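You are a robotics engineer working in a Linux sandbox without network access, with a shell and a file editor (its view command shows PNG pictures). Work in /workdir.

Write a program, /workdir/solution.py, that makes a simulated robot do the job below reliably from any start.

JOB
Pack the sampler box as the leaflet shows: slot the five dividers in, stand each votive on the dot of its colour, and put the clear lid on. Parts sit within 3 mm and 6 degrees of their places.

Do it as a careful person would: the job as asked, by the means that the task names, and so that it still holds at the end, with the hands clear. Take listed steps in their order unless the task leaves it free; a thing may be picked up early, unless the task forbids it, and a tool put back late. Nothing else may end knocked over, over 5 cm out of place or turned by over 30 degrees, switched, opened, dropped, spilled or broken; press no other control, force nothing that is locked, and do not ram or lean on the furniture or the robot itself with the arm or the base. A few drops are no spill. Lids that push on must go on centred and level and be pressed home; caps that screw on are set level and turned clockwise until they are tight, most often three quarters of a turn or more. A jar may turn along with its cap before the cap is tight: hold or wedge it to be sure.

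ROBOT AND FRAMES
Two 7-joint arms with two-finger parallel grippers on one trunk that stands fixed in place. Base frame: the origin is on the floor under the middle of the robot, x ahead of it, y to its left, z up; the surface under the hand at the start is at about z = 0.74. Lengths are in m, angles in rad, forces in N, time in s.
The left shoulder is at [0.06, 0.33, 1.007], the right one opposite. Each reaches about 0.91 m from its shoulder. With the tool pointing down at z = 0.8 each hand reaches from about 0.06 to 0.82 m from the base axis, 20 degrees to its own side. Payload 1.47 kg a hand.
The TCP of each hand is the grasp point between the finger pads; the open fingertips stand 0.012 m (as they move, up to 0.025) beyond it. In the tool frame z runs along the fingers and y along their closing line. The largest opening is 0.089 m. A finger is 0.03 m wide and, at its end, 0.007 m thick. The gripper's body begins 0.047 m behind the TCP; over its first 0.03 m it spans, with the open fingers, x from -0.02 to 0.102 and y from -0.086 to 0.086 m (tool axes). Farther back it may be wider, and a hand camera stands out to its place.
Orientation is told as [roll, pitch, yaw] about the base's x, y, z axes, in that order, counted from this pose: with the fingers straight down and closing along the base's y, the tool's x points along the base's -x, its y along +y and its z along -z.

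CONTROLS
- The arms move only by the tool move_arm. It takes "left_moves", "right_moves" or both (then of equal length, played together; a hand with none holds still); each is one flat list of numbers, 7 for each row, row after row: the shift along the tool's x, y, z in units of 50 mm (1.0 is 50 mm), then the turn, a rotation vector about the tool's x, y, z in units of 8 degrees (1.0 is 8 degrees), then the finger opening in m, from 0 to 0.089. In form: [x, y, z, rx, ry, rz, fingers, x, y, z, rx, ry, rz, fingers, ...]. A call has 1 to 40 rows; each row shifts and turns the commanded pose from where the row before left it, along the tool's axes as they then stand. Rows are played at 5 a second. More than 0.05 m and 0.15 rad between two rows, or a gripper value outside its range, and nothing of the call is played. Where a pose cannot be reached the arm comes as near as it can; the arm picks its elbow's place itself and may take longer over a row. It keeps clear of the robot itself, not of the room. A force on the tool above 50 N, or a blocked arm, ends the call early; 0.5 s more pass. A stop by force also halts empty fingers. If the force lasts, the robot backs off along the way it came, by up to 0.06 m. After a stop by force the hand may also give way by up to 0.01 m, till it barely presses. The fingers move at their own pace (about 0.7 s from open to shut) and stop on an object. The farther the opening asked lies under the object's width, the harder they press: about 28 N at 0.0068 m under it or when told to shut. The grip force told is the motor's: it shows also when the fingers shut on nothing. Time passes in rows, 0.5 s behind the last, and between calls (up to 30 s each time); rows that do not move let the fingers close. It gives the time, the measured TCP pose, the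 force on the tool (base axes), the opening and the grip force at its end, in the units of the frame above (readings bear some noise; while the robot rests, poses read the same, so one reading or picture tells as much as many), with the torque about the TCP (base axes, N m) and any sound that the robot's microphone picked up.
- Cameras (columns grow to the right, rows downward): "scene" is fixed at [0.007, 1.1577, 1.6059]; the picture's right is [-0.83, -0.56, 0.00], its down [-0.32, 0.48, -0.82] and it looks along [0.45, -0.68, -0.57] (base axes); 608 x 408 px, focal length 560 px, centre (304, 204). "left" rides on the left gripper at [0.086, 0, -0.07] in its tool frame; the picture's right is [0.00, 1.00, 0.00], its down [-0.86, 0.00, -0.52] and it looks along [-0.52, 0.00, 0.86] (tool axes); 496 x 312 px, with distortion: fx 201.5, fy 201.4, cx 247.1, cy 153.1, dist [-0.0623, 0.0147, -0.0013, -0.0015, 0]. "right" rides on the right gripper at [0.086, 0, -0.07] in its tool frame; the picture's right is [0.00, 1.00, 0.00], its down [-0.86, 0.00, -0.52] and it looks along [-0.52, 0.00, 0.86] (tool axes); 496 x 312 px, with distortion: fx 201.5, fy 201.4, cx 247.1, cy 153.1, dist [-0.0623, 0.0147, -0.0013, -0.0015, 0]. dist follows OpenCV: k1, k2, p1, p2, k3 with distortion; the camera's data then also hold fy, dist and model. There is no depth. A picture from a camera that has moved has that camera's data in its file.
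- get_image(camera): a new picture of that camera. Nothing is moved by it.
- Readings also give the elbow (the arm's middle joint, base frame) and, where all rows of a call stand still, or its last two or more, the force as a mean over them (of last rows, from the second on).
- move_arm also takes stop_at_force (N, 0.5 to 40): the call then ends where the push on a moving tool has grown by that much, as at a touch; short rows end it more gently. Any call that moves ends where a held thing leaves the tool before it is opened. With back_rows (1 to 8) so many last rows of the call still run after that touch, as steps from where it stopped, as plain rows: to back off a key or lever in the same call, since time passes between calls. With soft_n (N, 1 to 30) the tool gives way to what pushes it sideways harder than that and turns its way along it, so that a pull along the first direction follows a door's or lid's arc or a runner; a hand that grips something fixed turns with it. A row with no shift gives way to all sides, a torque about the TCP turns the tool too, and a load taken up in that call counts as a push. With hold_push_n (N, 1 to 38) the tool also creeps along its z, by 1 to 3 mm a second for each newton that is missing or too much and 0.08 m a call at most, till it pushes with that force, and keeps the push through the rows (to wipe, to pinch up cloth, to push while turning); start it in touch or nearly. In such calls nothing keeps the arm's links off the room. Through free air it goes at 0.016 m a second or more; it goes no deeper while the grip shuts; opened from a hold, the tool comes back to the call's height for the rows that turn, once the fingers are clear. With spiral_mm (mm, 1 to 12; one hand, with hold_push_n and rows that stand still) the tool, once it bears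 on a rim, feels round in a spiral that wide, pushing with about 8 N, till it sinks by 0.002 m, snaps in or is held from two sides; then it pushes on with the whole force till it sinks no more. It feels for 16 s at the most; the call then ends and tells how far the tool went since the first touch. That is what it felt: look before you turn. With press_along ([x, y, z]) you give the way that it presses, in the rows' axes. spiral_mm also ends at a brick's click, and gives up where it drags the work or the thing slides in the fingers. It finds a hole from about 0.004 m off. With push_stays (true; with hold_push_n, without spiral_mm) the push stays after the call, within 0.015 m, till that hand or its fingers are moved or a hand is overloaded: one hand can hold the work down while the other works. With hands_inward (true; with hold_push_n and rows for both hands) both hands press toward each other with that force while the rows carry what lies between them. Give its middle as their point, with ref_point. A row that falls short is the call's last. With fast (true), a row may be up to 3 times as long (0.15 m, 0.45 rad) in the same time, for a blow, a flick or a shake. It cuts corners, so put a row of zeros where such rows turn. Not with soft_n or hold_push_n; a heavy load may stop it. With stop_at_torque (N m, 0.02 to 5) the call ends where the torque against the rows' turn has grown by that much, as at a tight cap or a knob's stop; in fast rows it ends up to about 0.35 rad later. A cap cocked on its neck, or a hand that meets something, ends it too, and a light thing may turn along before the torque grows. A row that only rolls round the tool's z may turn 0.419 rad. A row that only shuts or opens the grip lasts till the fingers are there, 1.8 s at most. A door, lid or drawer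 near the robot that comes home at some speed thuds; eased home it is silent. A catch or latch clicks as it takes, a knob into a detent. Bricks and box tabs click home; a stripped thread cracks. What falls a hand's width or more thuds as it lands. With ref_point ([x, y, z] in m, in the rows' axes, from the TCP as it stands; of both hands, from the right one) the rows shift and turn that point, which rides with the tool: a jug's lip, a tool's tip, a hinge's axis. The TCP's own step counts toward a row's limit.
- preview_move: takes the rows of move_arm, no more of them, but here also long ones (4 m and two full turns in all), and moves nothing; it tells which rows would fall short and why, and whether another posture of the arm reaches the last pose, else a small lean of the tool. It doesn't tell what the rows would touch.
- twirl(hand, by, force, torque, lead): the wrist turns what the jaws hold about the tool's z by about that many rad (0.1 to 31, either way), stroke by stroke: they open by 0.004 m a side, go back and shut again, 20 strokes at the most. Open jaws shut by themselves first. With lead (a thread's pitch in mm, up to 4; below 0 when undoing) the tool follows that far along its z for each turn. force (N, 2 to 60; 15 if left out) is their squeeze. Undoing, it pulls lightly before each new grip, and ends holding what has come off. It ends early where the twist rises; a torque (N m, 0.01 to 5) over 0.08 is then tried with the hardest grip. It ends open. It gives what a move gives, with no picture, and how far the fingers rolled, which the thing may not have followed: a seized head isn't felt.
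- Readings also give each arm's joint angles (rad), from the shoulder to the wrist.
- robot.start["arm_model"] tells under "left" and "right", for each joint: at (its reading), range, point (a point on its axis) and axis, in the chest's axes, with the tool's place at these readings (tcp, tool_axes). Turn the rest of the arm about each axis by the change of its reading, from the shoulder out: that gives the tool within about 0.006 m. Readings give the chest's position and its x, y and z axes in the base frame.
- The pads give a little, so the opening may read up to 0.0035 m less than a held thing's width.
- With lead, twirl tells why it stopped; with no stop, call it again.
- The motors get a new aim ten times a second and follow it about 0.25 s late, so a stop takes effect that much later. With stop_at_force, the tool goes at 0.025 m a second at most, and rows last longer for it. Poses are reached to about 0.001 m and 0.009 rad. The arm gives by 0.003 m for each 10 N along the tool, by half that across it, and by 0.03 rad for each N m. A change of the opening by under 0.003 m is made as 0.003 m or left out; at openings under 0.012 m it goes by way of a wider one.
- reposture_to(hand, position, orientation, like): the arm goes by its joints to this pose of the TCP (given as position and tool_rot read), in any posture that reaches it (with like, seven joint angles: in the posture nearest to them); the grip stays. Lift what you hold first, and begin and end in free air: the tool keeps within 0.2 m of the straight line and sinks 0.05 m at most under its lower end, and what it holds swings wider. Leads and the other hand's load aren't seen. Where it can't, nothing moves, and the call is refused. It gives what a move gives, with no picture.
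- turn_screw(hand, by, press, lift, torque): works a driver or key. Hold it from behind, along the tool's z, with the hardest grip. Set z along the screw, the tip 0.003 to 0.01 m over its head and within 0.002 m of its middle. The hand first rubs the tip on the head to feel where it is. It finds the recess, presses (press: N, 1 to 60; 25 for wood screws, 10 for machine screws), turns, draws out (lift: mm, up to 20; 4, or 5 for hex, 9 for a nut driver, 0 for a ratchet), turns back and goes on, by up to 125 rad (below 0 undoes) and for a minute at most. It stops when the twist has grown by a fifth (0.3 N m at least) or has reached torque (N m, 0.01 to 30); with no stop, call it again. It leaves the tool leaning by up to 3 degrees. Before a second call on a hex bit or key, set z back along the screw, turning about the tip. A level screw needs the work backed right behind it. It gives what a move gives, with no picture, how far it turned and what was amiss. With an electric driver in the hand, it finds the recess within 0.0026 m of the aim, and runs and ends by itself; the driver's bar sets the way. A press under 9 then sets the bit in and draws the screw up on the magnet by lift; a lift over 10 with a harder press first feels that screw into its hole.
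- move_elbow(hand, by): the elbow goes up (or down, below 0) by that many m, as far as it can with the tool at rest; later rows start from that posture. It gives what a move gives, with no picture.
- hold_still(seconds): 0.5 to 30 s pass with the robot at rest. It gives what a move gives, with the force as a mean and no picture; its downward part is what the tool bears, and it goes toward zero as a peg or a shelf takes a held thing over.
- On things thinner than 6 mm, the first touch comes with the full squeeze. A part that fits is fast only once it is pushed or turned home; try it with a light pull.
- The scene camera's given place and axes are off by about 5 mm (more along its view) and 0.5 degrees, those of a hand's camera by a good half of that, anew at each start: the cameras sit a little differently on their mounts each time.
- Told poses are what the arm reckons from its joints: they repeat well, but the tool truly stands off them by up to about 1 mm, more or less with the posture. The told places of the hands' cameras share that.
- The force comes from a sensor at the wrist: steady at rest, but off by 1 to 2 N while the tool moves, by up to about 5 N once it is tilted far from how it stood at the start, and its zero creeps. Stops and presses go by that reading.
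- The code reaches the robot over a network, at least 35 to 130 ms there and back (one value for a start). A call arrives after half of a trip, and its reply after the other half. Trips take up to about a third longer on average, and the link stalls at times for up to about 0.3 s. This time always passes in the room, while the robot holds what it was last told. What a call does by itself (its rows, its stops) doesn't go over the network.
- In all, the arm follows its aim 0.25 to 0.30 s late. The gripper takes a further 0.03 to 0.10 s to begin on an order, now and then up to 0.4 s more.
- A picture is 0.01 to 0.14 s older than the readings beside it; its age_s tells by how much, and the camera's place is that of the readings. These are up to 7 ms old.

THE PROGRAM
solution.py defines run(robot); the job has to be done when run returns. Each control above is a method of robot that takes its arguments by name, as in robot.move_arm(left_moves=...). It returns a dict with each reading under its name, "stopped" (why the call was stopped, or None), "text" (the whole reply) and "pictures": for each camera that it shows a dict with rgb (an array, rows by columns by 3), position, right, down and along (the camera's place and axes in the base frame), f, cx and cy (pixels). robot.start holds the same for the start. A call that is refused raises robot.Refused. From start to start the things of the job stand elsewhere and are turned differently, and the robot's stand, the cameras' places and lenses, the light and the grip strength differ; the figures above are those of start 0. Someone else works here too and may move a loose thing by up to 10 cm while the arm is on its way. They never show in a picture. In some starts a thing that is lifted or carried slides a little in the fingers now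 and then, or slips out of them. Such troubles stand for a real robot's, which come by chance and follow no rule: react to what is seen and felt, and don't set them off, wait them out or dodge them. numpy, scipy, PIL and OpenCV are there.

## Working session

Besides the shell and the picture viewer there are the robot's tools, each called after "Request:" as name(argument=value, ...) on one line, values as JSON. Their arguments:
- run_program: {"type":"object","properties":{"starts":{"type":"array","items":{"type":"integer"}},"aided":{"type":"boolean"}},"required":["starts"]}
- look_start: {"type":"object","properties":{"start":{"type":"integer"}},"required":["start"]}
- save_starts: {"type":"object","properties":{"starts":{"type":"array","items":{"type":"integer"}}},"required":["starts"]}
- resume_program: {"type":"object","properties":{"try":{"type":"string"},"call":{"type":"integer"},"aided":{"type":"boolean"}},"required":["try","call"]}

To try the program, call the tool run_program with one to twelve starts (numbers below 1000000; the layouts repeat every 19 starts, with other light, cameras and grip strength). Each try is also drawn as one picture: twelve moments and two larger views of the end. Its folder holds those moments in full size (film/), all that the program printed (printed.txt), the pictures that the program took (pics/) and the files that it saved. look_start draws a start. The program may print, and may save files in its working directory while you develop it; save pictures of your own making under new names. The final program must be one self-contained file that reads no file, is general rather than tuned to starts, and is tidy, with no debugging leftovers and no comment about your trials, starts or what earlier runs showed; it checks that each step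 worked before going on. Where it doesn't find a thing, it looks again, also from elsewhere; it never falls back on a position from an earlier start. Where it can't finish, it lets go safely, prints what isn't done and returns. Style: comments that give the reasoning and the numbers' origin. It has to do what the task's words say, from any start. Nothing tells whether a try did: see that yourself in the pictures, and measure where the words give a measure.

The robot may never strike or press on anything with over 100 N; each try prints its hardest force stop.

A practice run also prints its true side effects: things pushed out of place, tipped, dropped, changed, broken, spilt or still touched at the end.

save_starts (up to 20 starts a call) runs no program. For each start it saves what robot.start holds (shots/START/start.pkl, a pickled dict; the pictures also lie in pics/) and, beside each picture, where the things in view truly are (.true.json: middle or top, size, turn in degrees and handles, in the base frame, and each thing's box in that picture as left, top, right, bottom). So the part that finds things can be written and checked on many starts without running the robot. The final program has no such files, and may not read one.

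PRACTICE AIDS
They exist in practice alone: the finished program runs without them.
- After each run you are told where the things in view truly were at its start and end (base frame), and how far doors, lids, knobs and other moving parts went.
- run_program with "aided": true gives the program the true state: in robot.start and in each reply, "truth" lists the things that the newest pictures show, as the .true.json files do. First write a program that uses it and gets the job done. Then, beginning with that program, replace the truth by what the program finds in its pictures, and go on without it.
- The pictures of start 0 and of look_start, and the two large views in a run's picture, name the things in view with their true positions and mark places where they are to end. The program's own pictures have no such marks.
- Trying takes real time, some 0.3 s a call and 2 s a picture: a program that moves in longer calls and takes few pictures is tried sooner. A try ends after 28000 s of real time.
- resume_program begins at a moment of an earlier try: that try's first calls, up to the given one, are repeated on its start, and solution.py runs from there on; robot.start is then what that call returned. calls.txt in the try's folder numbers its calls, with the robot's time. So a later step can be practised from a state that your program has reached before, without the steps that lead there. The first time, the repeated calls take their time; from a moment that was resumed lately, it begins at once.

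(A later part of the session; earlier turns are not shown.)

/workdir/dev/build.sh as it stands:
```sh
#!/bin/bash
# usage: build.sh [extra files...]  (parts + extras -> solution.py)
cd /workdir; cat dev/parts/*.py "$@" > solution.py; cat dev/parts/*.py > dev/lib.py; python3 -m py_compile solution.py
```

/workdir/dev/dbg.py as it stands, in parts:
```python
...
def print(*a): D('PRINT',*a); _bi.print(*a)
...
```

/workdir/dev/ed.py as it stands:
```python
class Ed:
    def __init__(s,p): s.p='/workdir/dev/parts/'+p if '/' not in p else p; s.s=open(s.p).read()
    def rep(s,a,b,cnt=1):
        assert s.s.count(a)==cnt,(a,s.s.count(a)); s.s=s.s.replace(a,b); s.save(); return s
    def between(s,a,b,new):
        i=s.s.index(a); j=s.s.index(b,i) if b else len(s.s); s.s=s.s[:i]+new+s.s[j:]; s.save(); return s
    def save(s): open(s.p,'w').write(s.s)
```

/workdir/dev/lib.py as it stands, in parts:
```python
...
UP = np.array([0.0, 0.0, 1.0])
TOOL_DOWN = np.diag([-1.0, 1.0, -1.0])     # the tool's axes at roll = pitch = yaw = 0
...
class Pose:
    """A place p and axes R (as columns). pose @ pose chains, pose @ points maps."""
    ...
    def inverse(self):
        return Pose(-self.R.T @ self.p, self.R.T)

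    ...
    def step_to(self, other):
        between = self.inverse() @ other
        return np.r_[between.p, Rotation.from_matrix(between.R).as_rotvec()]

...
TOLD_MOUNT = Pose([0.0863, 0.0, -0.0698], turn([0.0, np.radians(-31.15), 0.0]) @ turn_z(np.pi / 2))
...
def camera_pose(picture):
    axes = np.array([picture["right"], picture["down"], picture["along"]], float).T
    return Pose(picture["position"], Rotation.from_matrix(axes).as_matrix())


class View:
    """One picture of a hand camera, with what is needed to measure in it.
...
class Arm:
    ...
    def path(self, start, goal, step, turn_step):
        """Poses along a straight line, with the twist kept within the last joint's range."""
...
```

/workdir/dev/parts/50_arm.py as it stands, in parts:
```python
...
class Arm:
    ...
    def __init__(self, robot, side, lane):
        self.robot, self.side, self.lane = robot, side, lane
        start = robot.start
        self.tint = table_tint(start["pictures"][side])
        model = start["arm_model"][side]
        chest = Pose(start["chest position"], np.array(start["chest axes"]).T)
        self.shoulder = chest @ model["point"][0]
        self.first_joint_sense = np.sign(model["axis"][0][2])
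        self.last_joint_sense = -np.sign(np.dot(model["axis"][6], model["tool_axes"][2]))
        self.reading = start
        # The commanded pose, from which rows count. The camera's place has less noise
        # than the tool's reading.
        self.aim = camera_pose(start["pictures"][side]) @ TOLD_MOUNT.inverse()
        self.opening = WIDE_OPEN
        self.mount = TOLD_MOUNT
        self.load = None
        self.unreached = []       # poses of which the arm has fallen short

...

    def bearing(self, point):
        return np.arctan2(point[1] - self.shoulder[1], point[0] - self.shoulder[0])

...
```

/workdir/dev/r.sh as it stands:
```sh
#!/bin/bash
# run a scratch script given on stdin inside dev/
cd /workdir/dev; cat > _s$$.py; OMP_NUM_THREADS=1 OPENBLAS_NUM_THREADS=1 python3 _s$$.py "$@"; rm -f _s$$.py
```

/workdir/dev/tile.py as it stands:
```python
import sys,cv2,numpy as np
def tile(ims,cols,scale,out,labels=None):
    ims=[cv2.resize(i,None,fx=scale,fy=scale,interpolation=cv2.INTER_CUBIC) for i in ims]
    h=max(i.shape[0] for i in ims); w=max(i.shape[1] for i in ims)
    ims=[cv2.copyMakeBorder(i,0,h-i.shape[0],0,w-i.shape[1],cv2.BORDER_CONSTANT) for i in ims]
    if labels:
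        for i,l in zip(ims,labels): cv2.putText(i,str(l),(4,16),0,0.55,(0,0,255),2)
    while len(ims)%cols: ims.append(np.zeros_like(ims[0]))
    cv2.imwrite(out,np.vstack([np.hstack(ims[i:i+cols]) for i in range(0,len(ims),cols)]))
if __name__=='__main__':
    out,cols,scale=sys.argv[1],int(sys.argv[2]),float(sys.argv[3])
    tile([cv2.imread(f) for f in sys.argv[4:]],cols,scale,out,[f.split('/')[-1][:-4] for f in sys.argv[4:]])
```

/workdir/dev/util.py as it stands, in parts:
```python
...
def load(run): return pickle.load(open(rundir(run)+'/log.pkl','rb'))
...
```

```bash
cd /workdir/dev; grep -n "^held\|^inserted\|^seat\|^rack\|PRINT\|LOST\|^box\|^mount" ../runs/035_start132/dbg.txt | cut -c1-190 | head -90
```

```text
14:mount left [ 3.3 -0.5 -1.6  0.7 -1.7 -0.3] (655.7 -58.3 0.0 | 0.00 0.00 174.05) sup 0.98 n 1528
59:mount right [ -1.1   0.5 -12.7  -5.    7.   -1.6] (655.5 -57.4 0.0 | 0.00 0.00 174.09) sup 0.99 n 1619
88:rack (638.1 -323.3 776.1 | 0.00 -0.00 90.17) sup 1.00 n 110
95:box (655.7 -57.6 0.0 | 0.00 0.00 174.08) sup 0.99 n 235
96:held (0.4 0.1 11.9 | -179.96 -9.17 -0.27) sup 0.91 n 42 rel (-1.8 -0.2 38.6 | 0.20 0.01 0.10)
99:box (655.8 -57.8 0.0 | 0.00 0.00 174.11) sup 0.99 n 222
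100:held (0.4 0.1 11.8 | -179.96 -9.16 -0.27) sup 0.91 n 42 rel (-1.8 -0.2 31.2 | 0.19 0.02 0.06)
103:box (655.8 -57.8 0.0 | 0.00 0.00 174.13) sup 0.99 n 223
104:held (0.4 0.1 11.9 | -179.96 -9.16 -0.28) sup 0.91 n 42 rel (-1.8 -0.2 31.3 | 0.19 0.02 0.05)
107:box (655.8 -57.8 0.0 | 0.00 0.00 174.12) sup 1.00 n 222
108:held (0.4 0.1 11.8 | -179.96 -9.16 -0.27) sup 0.91 n 42 rel (-1.8 -0.2 31.2 | 0.19 0.02 0.06)
111:box (655.8 -57.9 0.0 | 0.00 0.00 174.11) sup 0.99 n 218
112:held (0.4 0.1 11.8 | -179.96 -9.16 -0.28) sup 0.87 n 40 rel (-1.9 -1.2 31.0 | -0.50 0.21 0.08)
115:box (655.8 -57.9 0.0 | 0.00 0.00 174.12) sup 1.00 n 220
116:held (0.4 0.1 11.8 | -179.96 -9.16 -0.28) sup 0.91 n 42 rel (-1.9 -1.3 30.9 | -0.49 0.22 0.06)
119:inserted (0.4 0.4 0.4 | 0.17 -0.24 -0.04) [-0.3, 0.5, 0.8] [-0.06, -0.1, 0.01]
124:box (655.1 -57.9 0.0 | 0.00 0.00 174.17) sup 1.00 n 306
125:seat (-0.2 -0.0 -0.1 | 0.00 0.03 0.01) sup 0.96 n 123
128:rack (668.9 -323.3 776.0 | -0.00 -0.00 90.18) sup 1.00 n 93
135:box (655.2 -57.8 0.0 | 0.00 0.00 174.09) sup 1.00 n 264
136:held (0.4 0.1 12.0 | -179.96 -9.14 -0.26) sup 0.83 n 38 rel (-1.9 -1.0 38.1 | -0.05 -0.12 0.29)
139:box (655.1 -57.9 0.0 | 0.00 0.00 174.10) sup 1.00 n 245
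140:held (0.4 0.1 12.0 | -179.96 -9.14 -0.27) sup 0.83 n 38 rel (-1.9 -0.5 31.0 | -0.06 -0.08 -0.19)
143:box (655.1 -57.8 0.0 | 0.00 0.00 174.10) sup 1.00 n 245
144:held (0.4 0.1 12.0 | -179.96 -9.14 -0.26) sup 0.83 n 38 rel (-1.9 -0.5 31.0 | -0.06 -0.08 -0.21)
147:box (655.1 -57.8 0.0 | 0.00 0.00 174.09) sup 1.00 n 245
148:held (0.4 0.1 12.0 | -179.96 -9.14 -0.26) sup 0.83 n 38 rel (-1.9 -0.5 31.0 | -0.06 -0.08 -0.19)
151:box (655.1 -57.8 0.0 | 0.00 0.00 174.09) sup 1.00 n 245
152:held (0.4 0.1 12.0 | -179.96 -9.14 -0.26) sup 0.83 n 38 rel (-1.9 -0.5 31.0 | -0.06 -0.08 -0.19)
155:box (654.9 -57.7 0.0 | 0.00 0.00 174.08) sup 1.00 n 237
156:held (0.4 0.1 12.0 | -179.96 -9.14 -0.27) sup 0.83 n 38 rel (-2.3 -0.3 31.0 | 0.14 0.60 0.32)
159:inserted (-0.0 0.3 0.1 | -0.00 -0.26 0.25) [-0.4, 0.2, 0.6] [-0.05, -0.07, -0.01]
164:box (654.6 -57.9 0.0 | 0.00 0.00 174.19) sup 1.00 n 315
165:seat (0.2 -0.2 0.1 | -0.00 -0.07 0.11) sup 0.97 n 124
168:rack (544.4 -323.3 776.0 | 0.00 0.00 90.18) sup 1.00 n 68
175:box (654.8 -58.2 0.0 | 0.00 0.00 174.17) sup 0.99 n 331
176:held (1.9 0.1 12.0 | -179.96 -9.15 -0.23) sup 1.00 n 32 rel (-0.8 0.6 37.2 | -0.04 0.02 0.22)
179:box (654.6 -58.1 0.0 | 0.00 0.00 174.20) sup 1.00 n 330
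180:held (1.9 0.1 12.0 | -179.96 -9.15 -0.22) sup 1.00 n 32 rel (-2.0 0.6 30.5 | -0.07 0.01 0.21)
183:box (654.6 -58.1 0.0 | 0.00 0.00 174.18) sup 1.00 n 332
184:held (1.9 0.1 12.0 | -179.96 -9.15 -0.23) sup 1.00 n 32 rel (-2.0 0.7 30.4 | -0.06 0.01 0.22)
187:box (655.1 -57.9 0.0 | 0.00 0.00 174.16) sup 1.00 n 331
188:held (1.9 0.0 12.0 | -179.97 -9.15 -0.22) sup 1.00 n 32 rel (-2.0 0.8 30.3 | 0.38 0.23 0.22)
191:box (655.0 -57.9 0.0 | 0.00 0.00 174.15) sup 1.00 n 332
192:held (1.9 0.1 12.0 | -179.96 -9.15 -0.22) sup 1.00 n 32 rel (-2.0 0.8 30.3 | 0.38 0.22 0.23)
195:box (655.0 -58.1 0.0 | 0.00 0.00 174.17) sup 0.99 n 329
196:held (1.9 0.0 12.0 | -179.97 -9.15 -0.21) sup 1.00 n 32 rel (-2.0 -0.4 31.0 | -0.05 0.00 -0.30)
199:inserted (0.6 -0.1 31.1 | 0.00 0.16 -0.34) [-0.3, 0.3, 0.2] [-0.06, -0.04, -0.01]
201:inserted (-0.0 -0.5 29.8 | 0.00 0.33 -0.34) [-0.4, 0.0, 0.6] [-0.09, -0.06, -0.01]
202:PRINT slot in divider 3: the divider did not go home
207:box (654.9 -58.2 0.0 | 0.00 0.00 174.19) sup 0.99 n 337
208:held (1.9 0.1 12.0 | -179.96 -9.16 -0.25) sup 1.00 n 32 rel (-1.0 0.2 38.0 | 0.04 -0.37 0.24)
211:box (654.5 -58.0 0.0 | 0.00 0.00 174.16) sup 1.00 n 332
212:held (1.9 0.1 12.0 | -179.96 -9.16 -0.25) sup 1.00 n 32 rel (-2.2 0.7 30.6 | 0.04 -0.39 0.25)
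215:box (654.6 -58.1 0.0 | 0.00 0.00 174.18) sup 0.99 n 330
216:held (1.9 0.1 12.0 | -179.96 -9.16 -0.24) sup 1.00 n 32 rel (-2.2 0.7 30.6 | 0.25 0.30 0.23)
219:box (654.6 -58.1 0.0 | 0.00 0.00 174.19) sup 0.99 n 329
220:held (1.9 0.1 12.0 | -179.96 -9.16 -0.24) sup 1.00 n 32 rel (-2.2 0.7 30.7 | 0.25 0.29 0.21)
223:box (654.5 -58.1 0.0 | 0.00 0.00 174.19) sup 0.99 n 330
224:held (1.9 0.1 12.0 | -179.96 -9.16 -0.23) sup 1.00 n 32 rel (-2.2 0.7 30.7 | 0.25 0.30 0.21)
227:box (654.6 -58.1 0.0 | 0.00 0.00 174.16) sup 1.00 n 331
228:held (1.9 0.1 12.0 | -179.96 -9.16 -0.24) sup 1.00 n 32 rel (-2.1 0.7 30.7 | 0.02 -0.37 0.25)
231:inserted (0.9 -0.2 28.1 | -0.11 -0.01 -0.02) [-0.6, 0.3, 0.0] [-0.04, -0.1, -0.01]
233:inserted (1.0 0.2 26.3 | -0.11 0.16 -0.25) [-0.4, 0.5, 0.2] [-0.09, -0.08, -0.01]
234:PRINT slot in divider 3: the divider did not go home
239:box (654.5 -58.0 0.0 | 0.00 0.00 174.18) sup 0.99 n 337
240:held (1.8 0.1 12.0 | -179.96 -9.16 -0.28) sup 1.00 n 32 rel (-1.2 0.4 37.7 | 0.29 -0.15 0.29)
243:box (654.6 -58.2 0.0 | 0.00 0.00 174.22) sup 1.00 n 333
244:held (1.8 0.1 12.0 | -179.96 -9.17 -0.26) sup 1.00 n 32 rel (-3.1 0.2 30.2 | 0.30 -0.13 0.24)
247:box (654.6 -58.2 0.0 | 0.00 0.00 174.20) sup 1.00 n 332
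248:held (1.8 0.1 12.0 | -179.96 -9.17 -0.26) sup 1.00 n 32 rel (-2.9 0.2 30.4 | 0.29 -0.14 0.26)
251:box (654.6 -58.2 0.0 | 0.00 0.00 174.19) sup 1.00 n 332
252:held (1.8 0.1 12.0 | -179.96 -9.17 -0.27) sup 1.00 n 32 rel (-2.9 0.2 30.4 | 0.29 -0.14 0.29)
255:box (654.6 -58.0 0.0 | 0.00 0.00 174.21) sup 1.00 n 332
256:held (1.8 0.1 12.0 | -179.96 -9.17 -0.27) sup 1.00 n 32 rel (-2.0 0.8 31.4 | 0.27 -0.13 0.29)
259:box (654.4 -58.1 0.0 | 0.00 0.00 174.23) sup 1.00 n 333
260:held (1.8 0.1 12.0 | -179.96 -9.17 -0.26) sup 1.00 n 32 rel (-2.3 0.6 31.2 | 0.04 0.29 0.22)
263:inserted (0.9 -0.6 23.1 | -0.11 0.34 -0.02) [-0.2, 0.5, -0.1] [-0.06, -0.03, -0.02]
265:inserted (0.4 0.3 21.3 | 0.11 0.17 -0.04) [-0.4, 0.3, 0.0] [-0.05, -0.08, -0.01]
266:PRINT slot in divider 3: the divider did not go home
275:rack (574.6 -323.7 776.0 | 0.00 0.00 90.30) sup 0.95 n 81
280:PRINT slot in divider 3: the right arm: stopped in row 7 (right hand): the held thing left the tool; the commanded pose is now the measured one
282:LOST (574.5 -321.2 848.0 | 180.00 -9.28 -89.82)
306:rack (543.3 -320.9 776.0 | 0.00 0.00 90.26) sup 1.00 n 68
313:box (654.5 -58.1 0.0 | 0.00 0.00 174.18) sup 0.99 n 331
314:held (3.0 0.1 12.0 | -179.97 -9.13 -0.22) sup 1.00 n 34 rel (-0.6 0.3 37.1 | -0.06 0.17 -0.00)
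317:box (654.6 -58.0 0.0 | 0.00 0.00 174.18) sup 0.99 n 331
318:held (3.1 0.1 12.0 | -179.97 -9.13 -0.20) sup 1.00 n 34 rel (-2.6 0.3 30.1 | -0.09 0.17 -0.02)
321:box (654.6 -58.1 0.0 | 0.00 0.00 174.21) sup 1.00 n 333
322:held (3.0 0.1 12.0 | -179.97 -9.13 -0.20) sup 1.00 n 34 rel (-2.4 0.3 30.2 | -0.08 0.17 -0.04)
```

```bash
cd /workdir/dev; sed -n 168,236p ../runs/035_start132/dbg.txt | grep -v "pic \|^box" | cut -c1-330
```

```text
rack (544.4 -323.3 776.0 | 0.00 0.00 90.18) sup 1.00 n 68
  mv r n=2 t=189.3 p=[544.4, -320.6, 832.6] miss=[-0.2, -0.0, 0.0] [-0.2, -0.2, -0.1] F=[-0.1, 0.0, 0.2] w=0.0072/0 el=[0.18, -0.31, 1.28] q=[0.3, 0.3, -0.2, 2.2, -0.1, 0.8, 1.7] as=0.02  
  mv r n=10 t=192.0 p=[544.1, -320.8, 787.6] miss=[-0.0, 0.3, 0.1] [-0.2, -0.2, -0.1] F=[-0.6, 0.1, 0.5] w=0.0072/0 el=[0.21, -0.3, 1.26] q=[0.3, 0.3, -0.2, 2.2, -0.1, 0.6, 1.8] as=0.02  
  mv r n=2 t=193.3 p=[544.1, -320.4, 788.1] miss=[-0.3, 0.2, -0.5] [0.0, 0.2, 0.1] F=[1.1, -0.4, 1.6] w=0.0032/25 el=[0.2, -0.3, 1.26] q=[0.3, 0.3, -0.2, 2.2, -0.1, 0.6, 1.8] as=0.02  
  mv r n=7 t=195.4 p=[543.9, -320.8, 847.9] miss=[0.0, 0.5, -0.2] [-0.2, 0.1, -0.0] F=[-0.5, 0.2, 0.0] w=0.0029/25 el=[0.17, -0.31, 1.28] q=[0.3, 0.2, -0.2, 2.1, -0.2, 0.8, 1.7] as=0.01  
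  mv r n=33 t=202.7 p=[705.8, -65.9, 828.1] miss=[-0.3, -0.2, 0.4] [-0.2, 0.1, -0.0] F=[-0.5, 0.1, 0.3] w=0.0029/25 el=[0.32, -0.28, 1.14] q=[0.1, 0.9, 0.4, 1.1, -0.2, 1.1, -1.0] as=0.04  
held (1.9 0.1 12.0 | -179.96 -9.15 -0.23) sup 1.00 n 32 rel (-0.8 0.6 37.2 | -0.04 0.02 0.22)
  mv r n=2 t=204.0 p=[705.9, -67.0, 821.4] miss=[0.2, -0.2, 0.2] [-0.1, 0.0, -0.1] F=[-0.5, 0.2, 0.3] w=0.0029/25 el=[0.32, -0.28, 1.14] q=[0.1, 0.9, 0.4, 1.1, -0.2, 1.0, -1.0] as=0.04  
held (1.9 0.1 12.0 | -179.96 -9.15 -0.22) sup 1.00 n 32 rel (-2.0 0.6 30.5 | -0.07 0.01 0.21)
  mv r n=2 t=205.5 p=[705.7, -66.9, 821.1] miss=[0.1, -0.2, 0.5] [-0.1, 0.1, -0.2] F=[-0.4, 0.2, 0.4] w=0.0029/25 el=[0.32, -0.28, 1.14] q=[0.1, 0.9, 0.4, 1.1, -0.2, 1.0, -1.0] as=0.04  
held (1.9 0.1 12.0 | -179.96 -9.15 -0.23) sup 1.00 n 32 rel (-2.0 0.7 30.4 | -0.06 0.01 0.22)
  mv r n=2 t=206.9 p=[705.7, -66.8, 821.1] miss=[0.3, -0.2, 0.5] [0.4, -0.1, -0.2] F=[-0.5, 0.3, 0.0] w=0.0029/25 el=[0.32, -0.28, 1.14] q=[0.1, 0.9, 0.4, 1.1, -0.2, 1.1, -1.0] as=0.04  
held (1.9 0.0 12.0 | -179.97 -9.15 -0.22) sup 1.00 n 32 rel (-2.0 0.8 30.3 | 0.38 0.23 0.22)
  mv r n=2 t=208.3 p=[705.7, -66.9, 821.1] miss=[-0.0, -0.6, 0.4] [0.4, -0.1, -0.2] F=[-0.5, 0.3, 0.0] w=0.0029/25 el=[0.32, -0.28, 1.14] q=[0.1, 0.9, 0.4, 1.1, -0.2, 1.1, -1.0] as=0.04  
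held (1.9 0.1 12.0 | -179.96 -9.15 -0.22) sup 1.00 n 32 rel (-2.0 0.8 30.3 | 0.38 0.22 0.23)
  mv r n=2 t=209.6 p=[706.7, -66.8, 821.8] miss=[0.3, 0.4, -0.2] [-0.3, 0.0, 0.3] F=[-0.5, 0.5, 0.0] w=0.0029/25 el=[0.32, -0.28, 1.14] q=[0.1, 0.9, 0.4, 1.1, -0.2, 1.0, -1.0] as=0.04  
held (1.9 0.0 12.0 | -179.97 -9.15 -0.21) sup 1.00 n 32 rel (-2.0 -0.4 31.0 | -0.05 0.00 -0.30)
  mv r n=2 t=211.1 p=[706.7, -66.7, 821.7] miss=[0.5, 0.4, -0.1] [-0.3, 0.0, 0.3] F=[-0.7, 0.3, 0.1] w=0.0029/24 el=[0.32, -0.28, 1.14] q=[0.1, 0.9, 0.4, 1.1, -0.2, 1.0, -1.0] as=0.04  
  mv r n=15 t=212.8 p=[706.4, -66.5, 817.7] miss=[6.4, -0.0, -36.6] [0.0, -0.2, 0.2] F=[-0.3, 0.3, 0.2] w=0.0029/25 el=[0.32, -0.28, 1.14] q=[0.1, 1.0, 0.4, 1.1, -0.2, 1.0, -1.0] as=0.04 stopped in row 5 (right hand): the force on the tool changed by as much as was asked; the commanded pose now lies on the row's line, as far alo
inserted (0.6 -0.1 31.1 | 0.00 0.16 -0.34) [-0.3, 0.3, 0.2] [-0.06, -0.04, -0.01]
  mv r n=14 t=214.2 p=[706.8, -67.1, 816.4] miss=[5.1, 0.5, -35.5] [0.0, -0.2, -0.0] F=[-0.4, 0.0, 0.6] w=0.0029/25 el=[0.32, -0.28, 1.14] q=[0.1, 1.0, 0.4, 1.1, -0.2, 1.0, -1.0] as=0.04 stopped in row 4 (right hand): the force on the tool changed by as much as was asked; the commanded pose now lies on the row's line, as far alo
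inserted (-0.0 -0.5 29.8 | 0.00 0.33 -0.34) [-0.4, 0.0, 0.6] [-0.09, -0.06, -0.01]
PRINT slot in divider 3: the divider did not go home
  mv r n=2 t=215.3 p=[706.8, -66.8, 816.5] miss=[0.3, -0.0, -0.1] [0.0, 0.1, -0.0] F=[-0.5, 0.0, 0.9] w=0.0029/25 el=[0.32, -0.28, 1.14] q=[0.1, 1.0, 0.4, 1.1, -0.2, 1.0, -1.0] as=0.04  
  mv r n=6 t=217.2 p=[705.9, -67.3, 875.4] miss=[-0.3, -0.9, -0.5] [0.0, 0.2, -0.0] F=[-0.5, 0.2, 0.2] w=0.0029/26 el=[0.31, -0.28, 1.15] q=[0.1, 0.9, 0.4, 1.1, -0.2, 1.2, -1.0] as=0.04  
  mv r n=4 t=218.7 p=[706.1, -66.2, 828.9] miss=[-0.3, -0.3, -0.4] [-0.1, 0.5, -0.0] F=[-0.5, 0.1, 0.3] w=0.0029/25 el=[0.32, -0.28, 1.14] q=[0.1, 0.9, 0.4, 1.1, -0.2, 1.0, -1.0] as=0.04  
held (1.9 0.1 12.0 | -179.96 -9.16 -0.25) sup 1.00 n 32 rel (-1.0 0.2 38.0 | 0.04 -0.37 0.24)
  mv r n=2 t=220.1 p=[705.8, -67.2, 821.3] miss=[-0.0, -0.4, 0.3] [-0.1, 0.4, -0.1] F=[-0.5, 0.3, 0.3] w=0.0029/25 el=[0.32, -0.28, 1.14] q=[0.1, 0.9, 0.4, 1.1, -0.2, 1.0, -1.0] as=0.04  
held (1.9 0.1 12.0 | -179.96 -9.16 -0.25) sup 1.00 n 32 rel (-2.2 0.7 30.6 | 0.04 -0.39 0.25)
  mv r n=2 t=221.6 p=[705.8, -67.0, 821.3] miss=[-0.0, 0.1, 0.3] [0.1, -0.3, -0.2] F=[-0.4, 0.3, 0.1] w=0.0029/25 el=[0.32, -0.28, 1.14] q=[0.1, 0.9, 0.4, 1.1, -0.2, 1.0, -1.0] as=0.04  
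held (1.9 0.1 12.0 | -179.96 -9.16 -0.24) sup 1.00 n 32 rel (-2.2 0.7 30.6 | 0.25 0.30 0.23)
  mv r n=2 t=222.9 p=[705.8, -67.0, 821.4] miss=[0.1, -0.0, 0.2] [0.1, -0.3, -0.1] F=[-0.5, 0.3, 0.0] w=0.0029/25 el=[0.32, -0.28, 1.14] q=[0.1, 0.9, 0.4, 1.1, -0.2, 1.0, -1.0] as=0.04  
held (1.9 0.1 12.0 | -179.96 -9.16 -0.24) sup 1.00 n 32 rel (-2.2 0.7 30.7 | 0.25 0.29 0.21)
  mv r n=2 t=224.4 p=[705.8, -67.0, 821.4] miss=[0.1, -0.1, 0.2] [0.1, -0.3, -0.1] F=[-0.5, 0.2, 0.0] w=0.0029/25 el=[0.32, -0.28, 1.14] q=[0.1, 0.9, 0.4, 1.1, -0.2, 1.0, -1.0] as=0.04  
held (1.9 0.1 12.0 | -179.96 -9.16 -0.23) sup 1.00 n 32 rel (-2.2 0.7 30.7 | 0.25 0.30 0.21)
  mv r n=2 t=225.8 p=[705.8, -67.1, 821.5] miss=[-0.0, -0.0, 0.1] [-0.1, 0.5, -0.1] F=[-0.4, 0.2, 0.0] w=0.0029/25 el=[0.32, -0.28, 1.14] q=[0.1, 0.9, 0.4, 1.1, -0.2, 1.0, -1.0] as=0.04  
held (1.9 0.1 12.0 | -179.96 -9.16 -0.24) sup 1.00 n 32 rel (-2.1 0.7 30.7 | 0.02 -0.37 0.25)
  mv r n=2 t=227.2 p=[705.7, -67.2, 821.3] miss=[-0.1, -0.2, 0.2] [-0.1, 0.5, -0.2] F=[-0.5, 0.3, 0.1] w=0.0029/25 el=[0.32, -0.28, 1.14] q=[0.1, 0.9, 0.4, 1.1, -0.2, 1.0, -1.0] as=0.04  
  mv r n=15 t=229.1 p=[706.2, -66.3, 814.7] miss=[6.4, 0.3, -33.6] [-0.1, -0.1, 0.1] F=[-0.6, 0.3, 0.0] w=0.0029/25 el=[0.32, -0.28, 1.14] q=[0.1, 1.0, 0.4, 1.1, -0.2, 1.0, -1.0] as=0.04 stopped in row 6 (right hand): the force on the tool changed by as much as was asked; the commanded pose now lies on the row's line, as far alo
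inserted (0.9 -0.2 28.1 | -0.11 -0.01 -0.02) [-0.6, 0.3, 0.0] [-0.04, -0.1, -0.01]
  mv r n=13 t=230.8 p=[705.8, -66.1, 812.9] miss=[5.3, -0.4, -31.9] [-0.0, -0.2, 0.2] F=[-0.4, 0.5, 0.2] w=0.0029/25 el=[0.32, -0.28, 1.14] q=[0.1, 1.0, 0.4, 1.1, -0.2, 1.0, -1.0] as=0.04 stopped in row 5 (right hand): the force on the tool changed by as much as was asked; the commanded pose now lies on the row's line, as far al
inserted (1.0 0.2 26.3 | -0.11 0.16 -0.25) [-0.4, 0.5, 0.2] [-0.09, -0.08, -0.01]
PRINT slot in divider 3: the divider did not go home
  mv r n=2 t=231.8 p=[705.9, -66.7, 812.4] miss=[-0.7, 0.2, 0.4] [-0.0, -0.1, -0.0] F=[-0.4, 0.1, 0.1] w=0.0029/25 el=[0.32, -0.28, 1.14] q=[0.1, 1.0, 0.4, 1.1, -0.2, 1.0, -1.0] as=0.04  
  mv r n=7 t=233.9 p=[705.7, -67.0, 875.3] miss=[-0.7, 0.1, -0.4] [-0.0, -0.1, -0.0] F=[-0.4, 0.2, 0.0] w=0.0029/25 el=[0.31, -0.28, 1.15] q=[0.1, 0.9, 0.4, 1.1, -0.2, 1.2, -1.0] as=0.04  
```

Request:
save_starts(starts=[132,131,130,123,133,134,135,136,137,138,139,140,141,142,143,144,145,146,147,148])

```text
shots/132: start.pkl, pics/000_scene.true.json, pics/000_right.true.json, pics/000_left.true.json
shots/131: start.pkl, pics/000_scene.true.json, pics/000_right.true.json, pics/000_left.true.json
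shots/130: start.pkl, pics/000_scene.true.json, pics/000_right.true.json, pics/000_left.true.json
shots/123: start.pkl, pics/000_scene.true.json, pics/000_right.true.json, pics/000_left.true.json
shots/133: start.pkl, pics/000_scene.true.json, pics/000_right.true.json, pics/000_left.true.json
shots/134: start.pkl, pics/000_scene.true.json, pics/000_right.true.json, pics/000_left.true.json
shots/135: start.pkl, pics/000_scene.true.json, pics/000_right.true.json, pics/000_left.true.json
shots/136: start.pkl, pics/000_scene.true.json, pics/000_right.true.json, pics/000_left.true.json
shots/137: start.pkl, pics/000_scene.true.json, pics/000_right.true.json, pics/000_left.true.json
shots/138: start.pkl, pics/000_scene.true.json, pics/000_right.true.json, pics/000_left.true.json
shots/139: start.pkl, pics/000_scene.true.json, pics/000_right.true.json, pics/000_left.true.json
shots/140: start.pkl, pics/000_scene.true.json, pics/000_right.true.json, pics/000_left.true.json
shots/141: start.pkl, pics/000_scene.true.json, pics/000_right.true.json, pics/000_left.true.json
shots/142: start.pkl, pics/000_scene.true.json, pics/000_right.true.json, pics/000_left.true.json
shots/143: start.pkl, pics/000_scene.true.json, pics/000_right.true.json, pics/000_left.true.json
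shots/144: start.pkl, pics/000_scene.true.json, pics/000_right.true.json, pics/000_left.true.json
shots/145: start.pkl, pics/000_scene.true.json, pics/000_right.true.json, pics/000_left.true.json
shots/146: start.pkl, pics/000_scene.true.json, pics/000_right.true.json, pics/000_left.true.json
shots/147: start.pkl, pics/000_scene.true.json, pics/000_right.true.json, pics/000_left.true.json
shots/148: start.pkl, pics/000_scene.true.json, pics/000_right.true.json, pics/000_left.true.json
```

```bash
cd /workdir/dev; ./r.sh <<'E'
from util import *
import os
for d in sorted(glob.glob('/workdir/shots/*'),key=lambda d:int(os.path.basename(d))):
    s=pickle.load(open(d+'/start.pkl','rb')); out=[]
    for side in('left','right'):
        tool=Pose(s[side+'_position'],Rotation.from_euler('xyz',s[side+'_tool_rot']).as_matrix()@TOOL_DOWN)
        m=tool.inverse()@camera_pose(s['pictures'][side])
        st=TOLD_MOUNT.step_to(m)
        out.append('%s %s f=%.1f'%(np.round((m.p-TOLD_MOUNT.p)*1e3,1),np.round(st[3:]*1e3,1),s['pictures'][side]['f']))
    print(os.path.basename(d),*out)
E
grep -h "^mount" ../runs/03[45]_start*/dbg.txt | cut -c1-60 | paste - - | head -30
```

```text
0 [ 0.4 -0.1  0.2] [-0.5 -1.3  0.1] f=201.5 [ 0.   0.6 -0.2] [ 0.4  0.  -0.1] f=201.5
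1 [-0.4  0.9  0. ] [ 0.7  1.2 -1.1] f=201.5 [-0.7 -0.2  0.1] [0.7 2.1 0.2] f=201.5
2 [-0.5 -0.   0.2] [ 1.9 -2.   0.6] f=201.5 [ 0.2 -0.5  0. ] [ 2.6 -1.   0.3] f=201.5
3 [ 0.5  0.3 -0. ] [-0.6  0.8  0.2] f=201.5 [-0.3  0.2 -0.2] [ 0.4  3.2 -0.5] f=201.5
4 [-0.5  0.3  0. ] [ 2.1  0.1 -0.7] f=201.5 [-0.1  0.   0.1] [ 1.6 -0.   0.6] f=201.5
5 [-0.7 -0.5  0.3] [-0.3  0.1 -0.5] f=201.5 [ 0.3 -0.2 -0.2] [ 0.3  1.  -1.5] f=201.5
6 [ 0.4 -0.6 -0. ] [-2.   2.4 -1.1] f=201.5 [ 0.4  0.1 -0.2] [-1.3  0.5 -0.7] f=201.5
7 [ 0.5 -0.3  0.3] [-0.3 -0.5 -1.5] f=201.5 [ 0.1  0.2 -0.2] [-0.6 -0.9 -0.2] f=201.5
8 [0.2 0.7 0.2] [ 2.  -0.9  0.3] f=201.5 [-0.4  0.5  0.2] [ 1.8 -0.5  1.8] f=201.5
9 [0.4 0.4 0. ] [1.2 0.2 0.8] f=201.5 [-0.4  0.3  0.1] [ 1.6 -0.1  1.1] f=201.5
10 [-0.5 -0.3 -0. ] [-0.5 -0.6 -0.5] f=201.5 [ 0.4 -0.6  0. ] [-1.3  0.6 -0.6] f=201.5
11 [ 0.3 -0.3 -0.1] [ 1.   0.8 -0.4] f=201.5 [-0.1  0.5 -0.1] [ 0.8 -0.7 -0.1] f=201.5
12 [ 0.9 -0.6  0.1] [-1.4 -1.  -0.2] f=201.5 [0.1 0.6 0.1] [-1.  -1.6 -1.2] f=201.5
13 [0.1 0.7 0. ] [0.9 1.4 0.4] f=201.5 [-0.3  0.2  0.1] [-0.3  1.6  2.6] f=201.5
14 [ 0.1 -0.5 -0.1] [-0.5 -0.6  0.6] f=201.5 [ 0.6 -0.2  0.1] [-0.1 -0.2 -0.5] f=201.5
15 [0.3 0.4 0.1] [0.  1.  0.8] f=201.5 [-0.3  0.5  0.3] [-0.2  1.1  0.2] f=201.5
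16 [ 0.5 -0.  -0. ] [-1.6 -0.3  0.6] f=201.5 [-0.2  0.2  0.1] [-1.   0.3 -0.8] f=201.5
17 [ 0.1  0.5 -0.1] [ 1.1 -0.6 -0.2] f=201.5 [-0.3  0.2 -0.1] [ 0.8 -1.2  0.6] f=201.5
18 [0.8 0.3 0. ] [-0.5  0.5 -0.7] f=201.5 [0.  0.4 0.1] [-0.4 -0.2 -1. ] f=201.5
123 [ 0.7 -0.6  0. ] [ 0.4  0.4 -1.5] f=201.5 [ 0.3  0.2 -0. ] [ 1.1 -0.2 -1.1] f=201.5
130 [ 0.  -0.6 -0. ] [-1.  -2.2 -0.6] f=201.5 [0.3 0.  0.1] [-0.5 -2.1 -0.8] f=201.5
131 [0.4 0.4 0.3] [-0.2  1.7  0.2] f=201.5 [-0.2  0.4 -0.1] [-0.8  0.8  1.5] f=201.5
132 [-0.3 -0.5  0.3] [ 3.1 -0.2 -1.1] f=201.5 [-2.3 -0.3  4.1] [ 3.2 -1.2 -1.1] f=201.5
133 [ 0.4  0.7 -0.1] [ 1.2 -0.4  0.7] f=201.5 [-0.3  0.3  0.4] [ 0.5  0.6 -0.6] f=201.5
134 [-0.2 -0.6  0.1] [ 0.1  1.3 -0. ] f=201.5 [ 0.6 -0.1  0.1] [0.3 0.6 1.2] f=201.5
135 [-0.1 -0.5 -0.2] [ 0.2 -0.3 -1. ] f=201.5 [ 0.5 -0.2  0.3] [-1.3 -0.4 -1.9] f=201.5
136 [ 0.4  0.6 -0.2] [ 0.2 -0.2  0.7] f=201.5 [-0.   0.1  0.1] [0.1 0.5 0.6] f=201.5
137 [0.4 0.3 0. ] [ 0.3 -0.6  1.5] f=201.5 [-0.   0.2  0.2] [ 0.5 -1.1  1.2] f=201.5
138 [ 0.3 -0.5 -0.3] [ 0.7 -0.8  0.7] f=201.5 [ 0.5  0.1 -0. ] [ 0.7 -1.2  0.5] f=201.5
139 [-0.6  0.3  0.3] [ 0.9 -0.9  3.2] f=201.5 [-0.3 -0.4  0.1] [ 2.2 -1.3  2.8] f=201.5
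140 [0.2 0.6 0. ] [ 0.8 -1.8  0.3] f=201.5 [0.1 0.1 0.5] [-0.2 -1.2 -0.6] f=201.5
141 [-0.4  0.5  0.1] [ 2.7  0.4 -0.8] f=201.5 [-0.4 -0.1  0.3] [ 2.2 -0.8  0.8] f=201.5
142 [-0.2  0.5  0.3] [-0.4 -1.1  0.8] f=201.5 [-0.2 -0.2  0.3] [-0.  -1.3  1.2] f=201.5
143 [-0.3  0.3  0.4] [ 0.3 -1.1 -1.1] f=201.5 [-0.5 -0.2  0.1] [ 0.4 -0.1 -1. ] f=201.5
144 [-0.1  0.6  0. ] [-0.3 -1.   0.3] f=201.5 [-0.1 -0.1 -0. ] [-0.7  0.1  0.3] f=201.5
145 [0.3 0.5 0.4] [-2.   1.7 -1.3] f=201.5 [-0.4  0.6  0.3] [-1.8  1.8 -0.5] f=201.5
146 [ 0.6  0.3 -0.1] [-1.5  1.   0.3] f=201.5 [-0.2  0.1  0.1] [-1.2  2.2 -0.4] f=201.5
147 [-0.5 -0.6  0.3] [-1.2 -0.9  0.2] f=201.5 [-0.  -0.5  0.1] [-0.1  0.1  1.3] f=201.5
148 [-0.8  0.4  0.2] [-0.6 -0.2  0.1] f=201.5 [-0.4 -0.5 -0.1] [ 1.6  0.8 -0.2] f=201.5
mount left [ 0.   4.   0.1 -3.1  4.4 -0.2] (580.4 -55.3 0.0 	mount right [-2.3 -0.4 -1.3  3.2  2.   0.9] (579.3 -55.0 0.0
mount left [-2.6 -1.3  1.4 -3.7  1.5  0.6] (612.1 -98.1 0.0 	mount right [-3.5  1.  -1.1 -1.8  5.1 -3.4] (612.7 -98.4 0.0
mount left [ 2.9  0.1  4.  -1.3 -1.   5.7] (574.2 92.3 0.0 |	mount right [-0.2  1.5 -3.3 -9.6 -0.9 -2.4] (574.3 94.8 0.0 
mount left [-0.9  1.   3.3 -7.  -1.9 -2.8] (512.1 -29.6 0.0 	mount right [-0.1 -1.4 -3.1 -1.1 -1.6 -0.3] (512.0 -29.0 0.0
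mount left [  1.5  -1.   -0.4   0.1  -0.8 -10. ] (585.1 -48.	mount right [ 3.   2.3 -2.6 -2.8  4.  -3. ] (585.3 -47.0 0.0
mount left [-0.6 -0.4 -1.5 -0.1 -0.4  2.3] (525.7 -91.9 0.0 	mount right [-0.6 -1.4  1.5 -8.5  0.9 -2.9] (525.5 -91.8 0.0
mount left [-0.7  0.2 -4.5  1.9  4.7 -3.2] (551.4 -136.8 0.0	mount right [ -1.5   0.3  -3.3  -4.6   5.6 -13. ] (552.1 -13
mount left [-0.6 -2.5 -2.5 -0.7  2.4  2. ] (546.2 109.1 0.0 	mount right [-0.3 -0.8  0.4 -9.   3.3  2.7] (546.2 108.6 0.0
mount left [-0.3  1.6  2.5 -0.8 -2.6  5.8] (626.4 34.5 0.0 |	mount right [-2.1  0.7  5.  -0.7 -0.6 -2.6] (625.8 34.7 0.0 
mount left [ 2.6  0.7 -6.3 -8.3  4.  -3.5] (584.2 33.3 0.0 |	mount right [-0.5  0.9 -2.2 -5.3  3.2 -5.4] (583.6 33.8 0.0 
mount left [-2.4  2.1 -2.3  1.9  2.2  1.2] (554.1 -45.4 0.0 	mount right [ 2.8 -1.6  2.3 -5.   2.4  3.3] (554.5 -44.8 0.0
mount left [-1.2  2.6  3.8 -4.3  1.8 -7.4] (580.1 -55.4 0.0 	mount right [-1.9  0.7  4.2 -1.1 -1.2 -1.9] (579.5 -54.8 0.0
mount left [ 1.6  1.1 -3.3  0.2  1.9 -1.5] (523.0 -131.9 0.0	mount right [ -0.1  -0.2  -1.6   1.5   5.  -10.2] (522.0 -13
mount left [ 0.5  2.1  7.3  1.3 -3.   0.8] (558.4 -55.6 0.0 	mount right [-2.9 -0.8  4.   5.2  1.5 -1.2] (558.5 -55.6 0.0
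mount left [ 1.6 -1.7  2.1 -4.5  1.1  1.4] (596.0 -88.7 0.0 	mount right [-1.   1.6  0.8 -3.4  3.  -1.3] (595.6 -88.4 0.0
mount left [ 0.9 -1.4  1.3 -4.8  0.9 -4.5] (497.9 57.6 0.0 |	mount right [-0.7 -1.2  1.9  7.1  4.5 -4.6] (497.2 57.4 0.0 
mount left [ 2.3  0.4  9.5 -1.4  0.8 -7.8] (551.6 -138.4 0.0	mount right [ 0.1  1.3  0.6 -6.8  3.1 -6.7] (552.3 -137.6 0.
mount left [ 1.5  1.3 -1.1  5.6  6.1 -3.8] (640.0 -119.0 0.0	mount right [-2.7 -1.4  0.1  2.8 -3.2 -5.1] (638.8 -119.7 0.
mount left [ 0.7  2.6  0.  -1.4  5.4  2.6] (655.7 -36.0 0.0 	mount right [-0.8 -0.  -2.9 -0.1 -3.4  3.2] (656.1 -36.0 0.0
mount left [ 3.3 -0.5 -1.6  0.7 -1.7 -0.3] (655.7 -58.3 0.0 	mount right [ -1.1   0.5 -12.7  -5.    7.   -1.6] (655.5 -57
```

```bash
cd /workdir/dev; ./r.sh <<'E'
from util import *
import re
for n in (120,121,122,129,131,132):
    d=f'/workdir/runs/035_start{n}'
    L=pickle.load(open(d+'/log.pkl','rb'))
    lines=open(d+'/dbg.txt').read().split('\n')
    out={'left':[],'right':[]}
    for a,b in zip(lines,lines[1:]):
        m=re.match(r'\s*\[pic (\d+) (\w+)',b); k=re.match(r'\s*mv (\w) .*? p=(\[.*?\])',a)
        if m and k and k[1]==m[2][0]:
            t=Pose(*L[int(m[1])]['tool'])
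            out[m[2]].append(t.inverse()@(np.array(eval(k[2]))/1e3)*1e3)
    for s,v in out.items():
        v=np.array(v); print(n,s,len(v),'mean',np.round(v.mean(0),2),'sd',np.round(v.std(0),2),'first6',np.round(v[:6].mean(0),2))
E
grep -n "TOLD_MOUNT\|\.mount" parts/*.py
```

```text
120 left 76 mean [-0.2  -0.34 -0.05] sd [0.33 0.25 0.18] first6 [ 0.15 -0.21 -0.09]
120 right 41 mean [ 0.16 -0.06 -0.08] sd [0.25 0.35 0.16] first6 [ 0.13  0.18 -0.12]
121 left 73 mean [-0.03 -0.32 -0.05] sd [0.41 0.38 0.16] first6 [ 0.07  0.04 -0.02]
121 right 46 mean [ 0.17  0.05 -0.09] sd [0.26 0.36 0.16] first6 [-0.05  0.17 -0.07]
122 left 69 mean [ 0.46 -0.21 -0.03] sd [0.31 0.36 0.2 ] first6 [0.14 0.08 0.05]
122 right 42 mean [-0.06 -0.03 -0.12] sd [0.32 0.3  0.18] first6 [ 0.05 -0.27 -0.06]
129 left 60 mean [ 0.2  -0.38 -0.05] sd [0.56 0.47 0.19] first6 [ 0.3   0.07 -0.07]
129 right 55 mean [ 0.24 -0.02 -0.12] sd [0.27 0.44 0.18] first6 [-0.04  0.3  -0.2 ]
131 left 64 mean [ 0.23  0.26 -0.04] sd [0.29 0.35 0.18] first6 [-0.06  0.23 -0.12]
131 right 64 mean [-0.23  0.04 -0.22] sd [0.33 0.28 0.23] first6 [-0.2  -0.1  -0.01]
132 left 8 mean [-0.07 -0.26 -0.13] sd [0.55 0.42 0.25] first6 [ 0.11 -0.22 -0.24]
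132 right 99 mean [ 2.73  0.1  -3.8 ] sd [0.33 0.45 0.17] first6 [ 2.46  0.2  -3.93]
parts/10_head.py:157:TOLD_MOUNT = Pose([0.0863, 0.0, -0.0698], turn([0.0, np.radians(-31.15), 0.0]) @ turn_z(np.pi / 2))
parts/50_arm.py:52:        self.aim = camera_pose(start["pictures"][side]) @ TOLD_MOUNT.inverse()
parts/50_arm.py:54:        self.mount = TOLD_MOUNT
parts/50_arm.py:231:        tool = camera_pose(picture) @ TOLD_MOUNT.inverse()
parts/50_arm.py:232:        return View(picture, tool, self.mount, self.width, self.tint, self.load.haze if self.load else haze)
parts/50_arm.py:242:            pose = Pose(target - distance * ray - axes @ self.mount.p, axes)
parts/60_scene.py:138:            mount, box, fit = fit_mount(views, TOLD_MOUNT, guess)
parts/60_scene.py:141:                arm.mount, self.box = mount, box
parts/70_job.py:569:            if arm.mount is TOLD_MOUNT:
```

```bash
cd /workdir/dev; python3 - <<'E'
from ed import Ed
e=Ed('50_arm.py')
e.rep("""        # The commanded pose, from which rows count. The camera's place has less noise
        # than the tool's reading.
        self.aim = camera_pose(start["pictures"][side]) @ TOLD_MOUNT.inverse()
""","""        self.slides = []          # how far along its view from TOLD_MOUNT each picture was told
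        self.aim = self.tool_at(start["pictures"][side])      # the commanded pose, from which rows count
""")
e.rep("""    def bearing(self, point):""",'''    def tool_at(self, picture):
        """The tool's pose by the camera's told place, which has less noise than the tool's reading.

        That place may lie some mm along the view from TOLD_MOUNT; the readings tell how far.
        """
        camera = camera_pose(picture)
        self.slides.append(((self.pose @ TOLD_MOUNT).inverse() @ camera.p)[2])
        return camera @ Pose(-np.median(self.slides) * UP) @ TOLD_MOUNT.inverse()

    def bearing(self, point):''')
e.rep("""        tool = camera_pose(picture) @ TOLD_MOUNT.inverse()
        return View(picture, tool, self.mount, self.width, self.tint, self.load.haze if self.load else haze)
""","""        haze = self.load.haze if self.load else haze
        return View(picture, self.tool_at(picture), self.mount, self.width, self.tint, haze)
""")
E
./build.sh dev/dbg.py; grep -n "^rack\|^divider\|PRINT\|stand " ../runs/035_start123/dbg.txt | cut -c1-170 | head -50
```

```text
69:   stand (619.1 -363.2 776.0 | -0.00 -0.00 78.41) sup 0.98 n 251 (619.1 -363.2 775.6 | -0.00 -0.23 78.43) sup 0.98 n 252
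70:divider 0.214 (619.1 -363.2 776.0 | -0.00 -0.00 78.41) sup 0.98 n 251
71:   stand (558.3 -350.6 776.0 | 0.00 0.00 78.42) sup 1.00 n 176 (558.3 -350.6 776.0 | 0.00 0.14 78.45) sup 1.00 n 176
72:divider 0.162 (558.3 -350.6 776.0 | 0.00 0.00 78.42) sup 1.00 n 176
73:   stand (588.8 -356.9 776.0 | 0.00 0.00 78.46) sup 0.96 n 246 (588.8 -356.8 775.5 | 0.00 0.03 78.48) sup 0.97 n 248
74:divider 0.214 (588.8 -356.9 776.0 | 0.00 0.00 78.46) sup 0.96 n 246
75:   stand (497.5 -338.0 776.0 | 0.00 0.00 78.47) sup 0.96 n 169 (497.9 -336.8 776.3 | 0.01 1.54 78.97) sup 0.97 n 171
76:divider 0.162 (497.5 -338.0 776.0 | 0.00 0.00 78.47) sup 0.96 n 169
77:   stand (527.8 -344.6 776.0 | 0.00 -0.00 78.56) sup 0.97 n 171 (527.9 -344.7 776.1 | 0.00 -0.27 78.49) sup 0.97 n 171
78:divider 0.162 (527.8 -344.6 776.0 | 0.00 -0.00 78.56) sup 0.97 n 171
79:   stand (619.1 -363.2 776.0 | -0.00 -0.00 78.41) sup 0.98 n 251 (619.1 -363.2 775.6 | -0.00 -0.23 78.43) sup 0.98 n 252
80:divider 0.214 (619.1 -363.2 776.0 | -0.00 -0.00 78.41) sup 0.98 n 251
81:   stand (558.3 -350.6 776.0 | 0.00 0.00 78.43) sup 1.00 n 176 (558.4 -350.6 776.0 | -0.00 0.12 78.45) sup 1.00 n 176
82:divider 0.162 (558.3 -350.6 776.0 | 0.00 0.00 78.43) sup 1.00 n 176
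83:   stand (527.8 -344.6 776.0 | 0.00 -0.00 78.55) sup 0.97 n 171 (527.9 -344.7 776.1 | -0.00 -0.26 78.49) sup 0.97 n 171
84:divider 0.162 (527.8 -344.6 776.0 | 0.00 -0.00 78.55) sup 0.97 n 171
85:   stand (588.8 -356.9 776.0 | 0.00 0.00 78.46) sup 0.96 n 245 (588.8 -356.8 775.5 | 0.00 0.03 78.48) sup 0.97 n 248
86:divider 0.214 (588.8 -356.9 776.0 | 0.00 0.00 78.46) sup 0.96 n 245
87:   stand (497.5 -338.0 776.0 | 0.00 0.00 78.47) sup 0.96 n 169 (497.9 -336.8 776.3 | 0.01 1.55 78.97) sup 0.97 n 171
88:divider 0.162 (497.5 -338.0 776.0 | 0.00 0.00 78.47) sup 0.96 n 169
91:rack (588.4 -357.0 776.1 | 0.00 -0.00 78.46) sup 0.99 n 127
126:rack (618.0 -363.3 776.1 | -0.00 -0.00 78.56) sup 0.88 n 98
161:rack (496.2 -337.7 776.0 | 0.00 -0.00 78.65) sup 0.92 n 81
201:rack (525.5 -344.2 776.1 | 0.00 -0.00 78.69) sup 0.93 n 82
240:rack (560.1 -351.0 776.0 | 0.00 0.00 78.60) sup 0.28 n 18
241:PRINT slot in divider 5: the divider is no longer where it was
251:   stand (554.8 -350.5 776.0 | 0.00 -0.00 78.83) sup 0.99 n 175 (554.8 -350.5 775.9 | 0.00 -0.13 78.81) sup 0.99 n 175
252:divider 0.162 (554.8 -350.5 776.0 | 0.00 -0.00 78.83) sup 0.99 n 175
253:   stand (554.8 -350.5 776.0 | 0.00 -0.00 78.83) sup 0.99 n 175 (554.8 -350.5 775.8 | 0.00 -0.09 78.82) sup 0.99 n 175
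254:divider 0.162 (554.8 -350.5 776.0 | 0.00 -0.00 78.83) sup 0.99 n 175
257:rack (554.6 -350.5 776.0 | 0.00 -0.00 78.81) sup 0.92 n 68
382:PRINT stand votive 3 (yellow) on its dot: the fingers did not find the part
798:PRINT The box is packed and closed.
```

Request:
run_program(starts=[132], aided=true)

```text
start 132: the program ran to its end; ended at 1248 s after 595 calls; force stops 0; side effects: none; picture: runs/037_start132/film.png
truly, at the start (base frame, m): sampler box middle [0.656, -0.057, 0.757], turned 174.0 degrees; long divider middle [0.669, -0.323, 0.762], turned -90.0 degrees; long divider middle [0.638, -0.323, 0.762], turned -90.0 degrees; short divider middle [0.607, -0.323, 0.762], turned -90.0 degrees; short divider middle [0.576, -0.323, 0.762], turned -90.0 degrees; short divider middle [0.545, -0.323, 0.762], turned -90.0 degrees; votive middle [0.626, 0.27, 0.773], turned -90.0 degrees; votive middle [0.693, 0.136, 0.773], turned -90.0 degrees; votive middle [0.559, 0.203, 0.773], turned -90.0 degrees; votive middle [0.693, 0.27, 0.773], turned -90.0 degrees; votive middle [0.856, 0.316, 0.765], turned 62.0 degrees; votive middle [0.626, 0.203, 0.773], turned -90.0 degrees; votive middle [0.788, 0.142, 0.773], turned -4.0 degrees; votive middle [0.559, 0.136, 0.773], turned -90.0 degrees; votive middle [0.693, 0.203, 0.773], turned -90.0 degrees; votive middle [0.559, 0.27, 0.773], turned -90.0 degrees
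truly, at the end (base frame, m): sampler box middle [0.654, -0.058, 0.757], turned 174.0 degrees; long divider middle [0.651, -0.084, 0.761], turned -6.0 degrees; long divider middle [0.657, -0.032, 0.761], turned -6.0 degrees; short divider middle [0.603, -0.053, 0.761], turned 84.0 degrees; short divider middle [0.654, -0.059, 0.761], turned 84.0 degrees; short divider middle [0.705, -0.064, 0.761], turned 84.0 degrees; votive middle [0.582, 0.001, 0.772], turned -114.0 degrees; votive middle [0.634, -0.005, 0.772], turned -99.0 degrees; votive middle [0.623, -0.108, 0.772], turned -145.0 degrees; votive middle [0.737, -0.016, 0.772], turned -127.0 degrees; votive middle [0.577, -0.051, 0.772], turned 116.0 degrees; votive middle [0.628, -0.057, 0.772], turned -129.0 degrees; votive middle [0.679, -0.062, 0.772], turned -7.0 degrees; votive middle [0.731, -0.067, 0.772], turned -33.0 degrees; votive middle [0.571, -0.102, 0.772], turned -80.0 degrees; votive middle [0.686, -0.01, 0.772], turned -111.0 degrees
The box is packed and closed.
```

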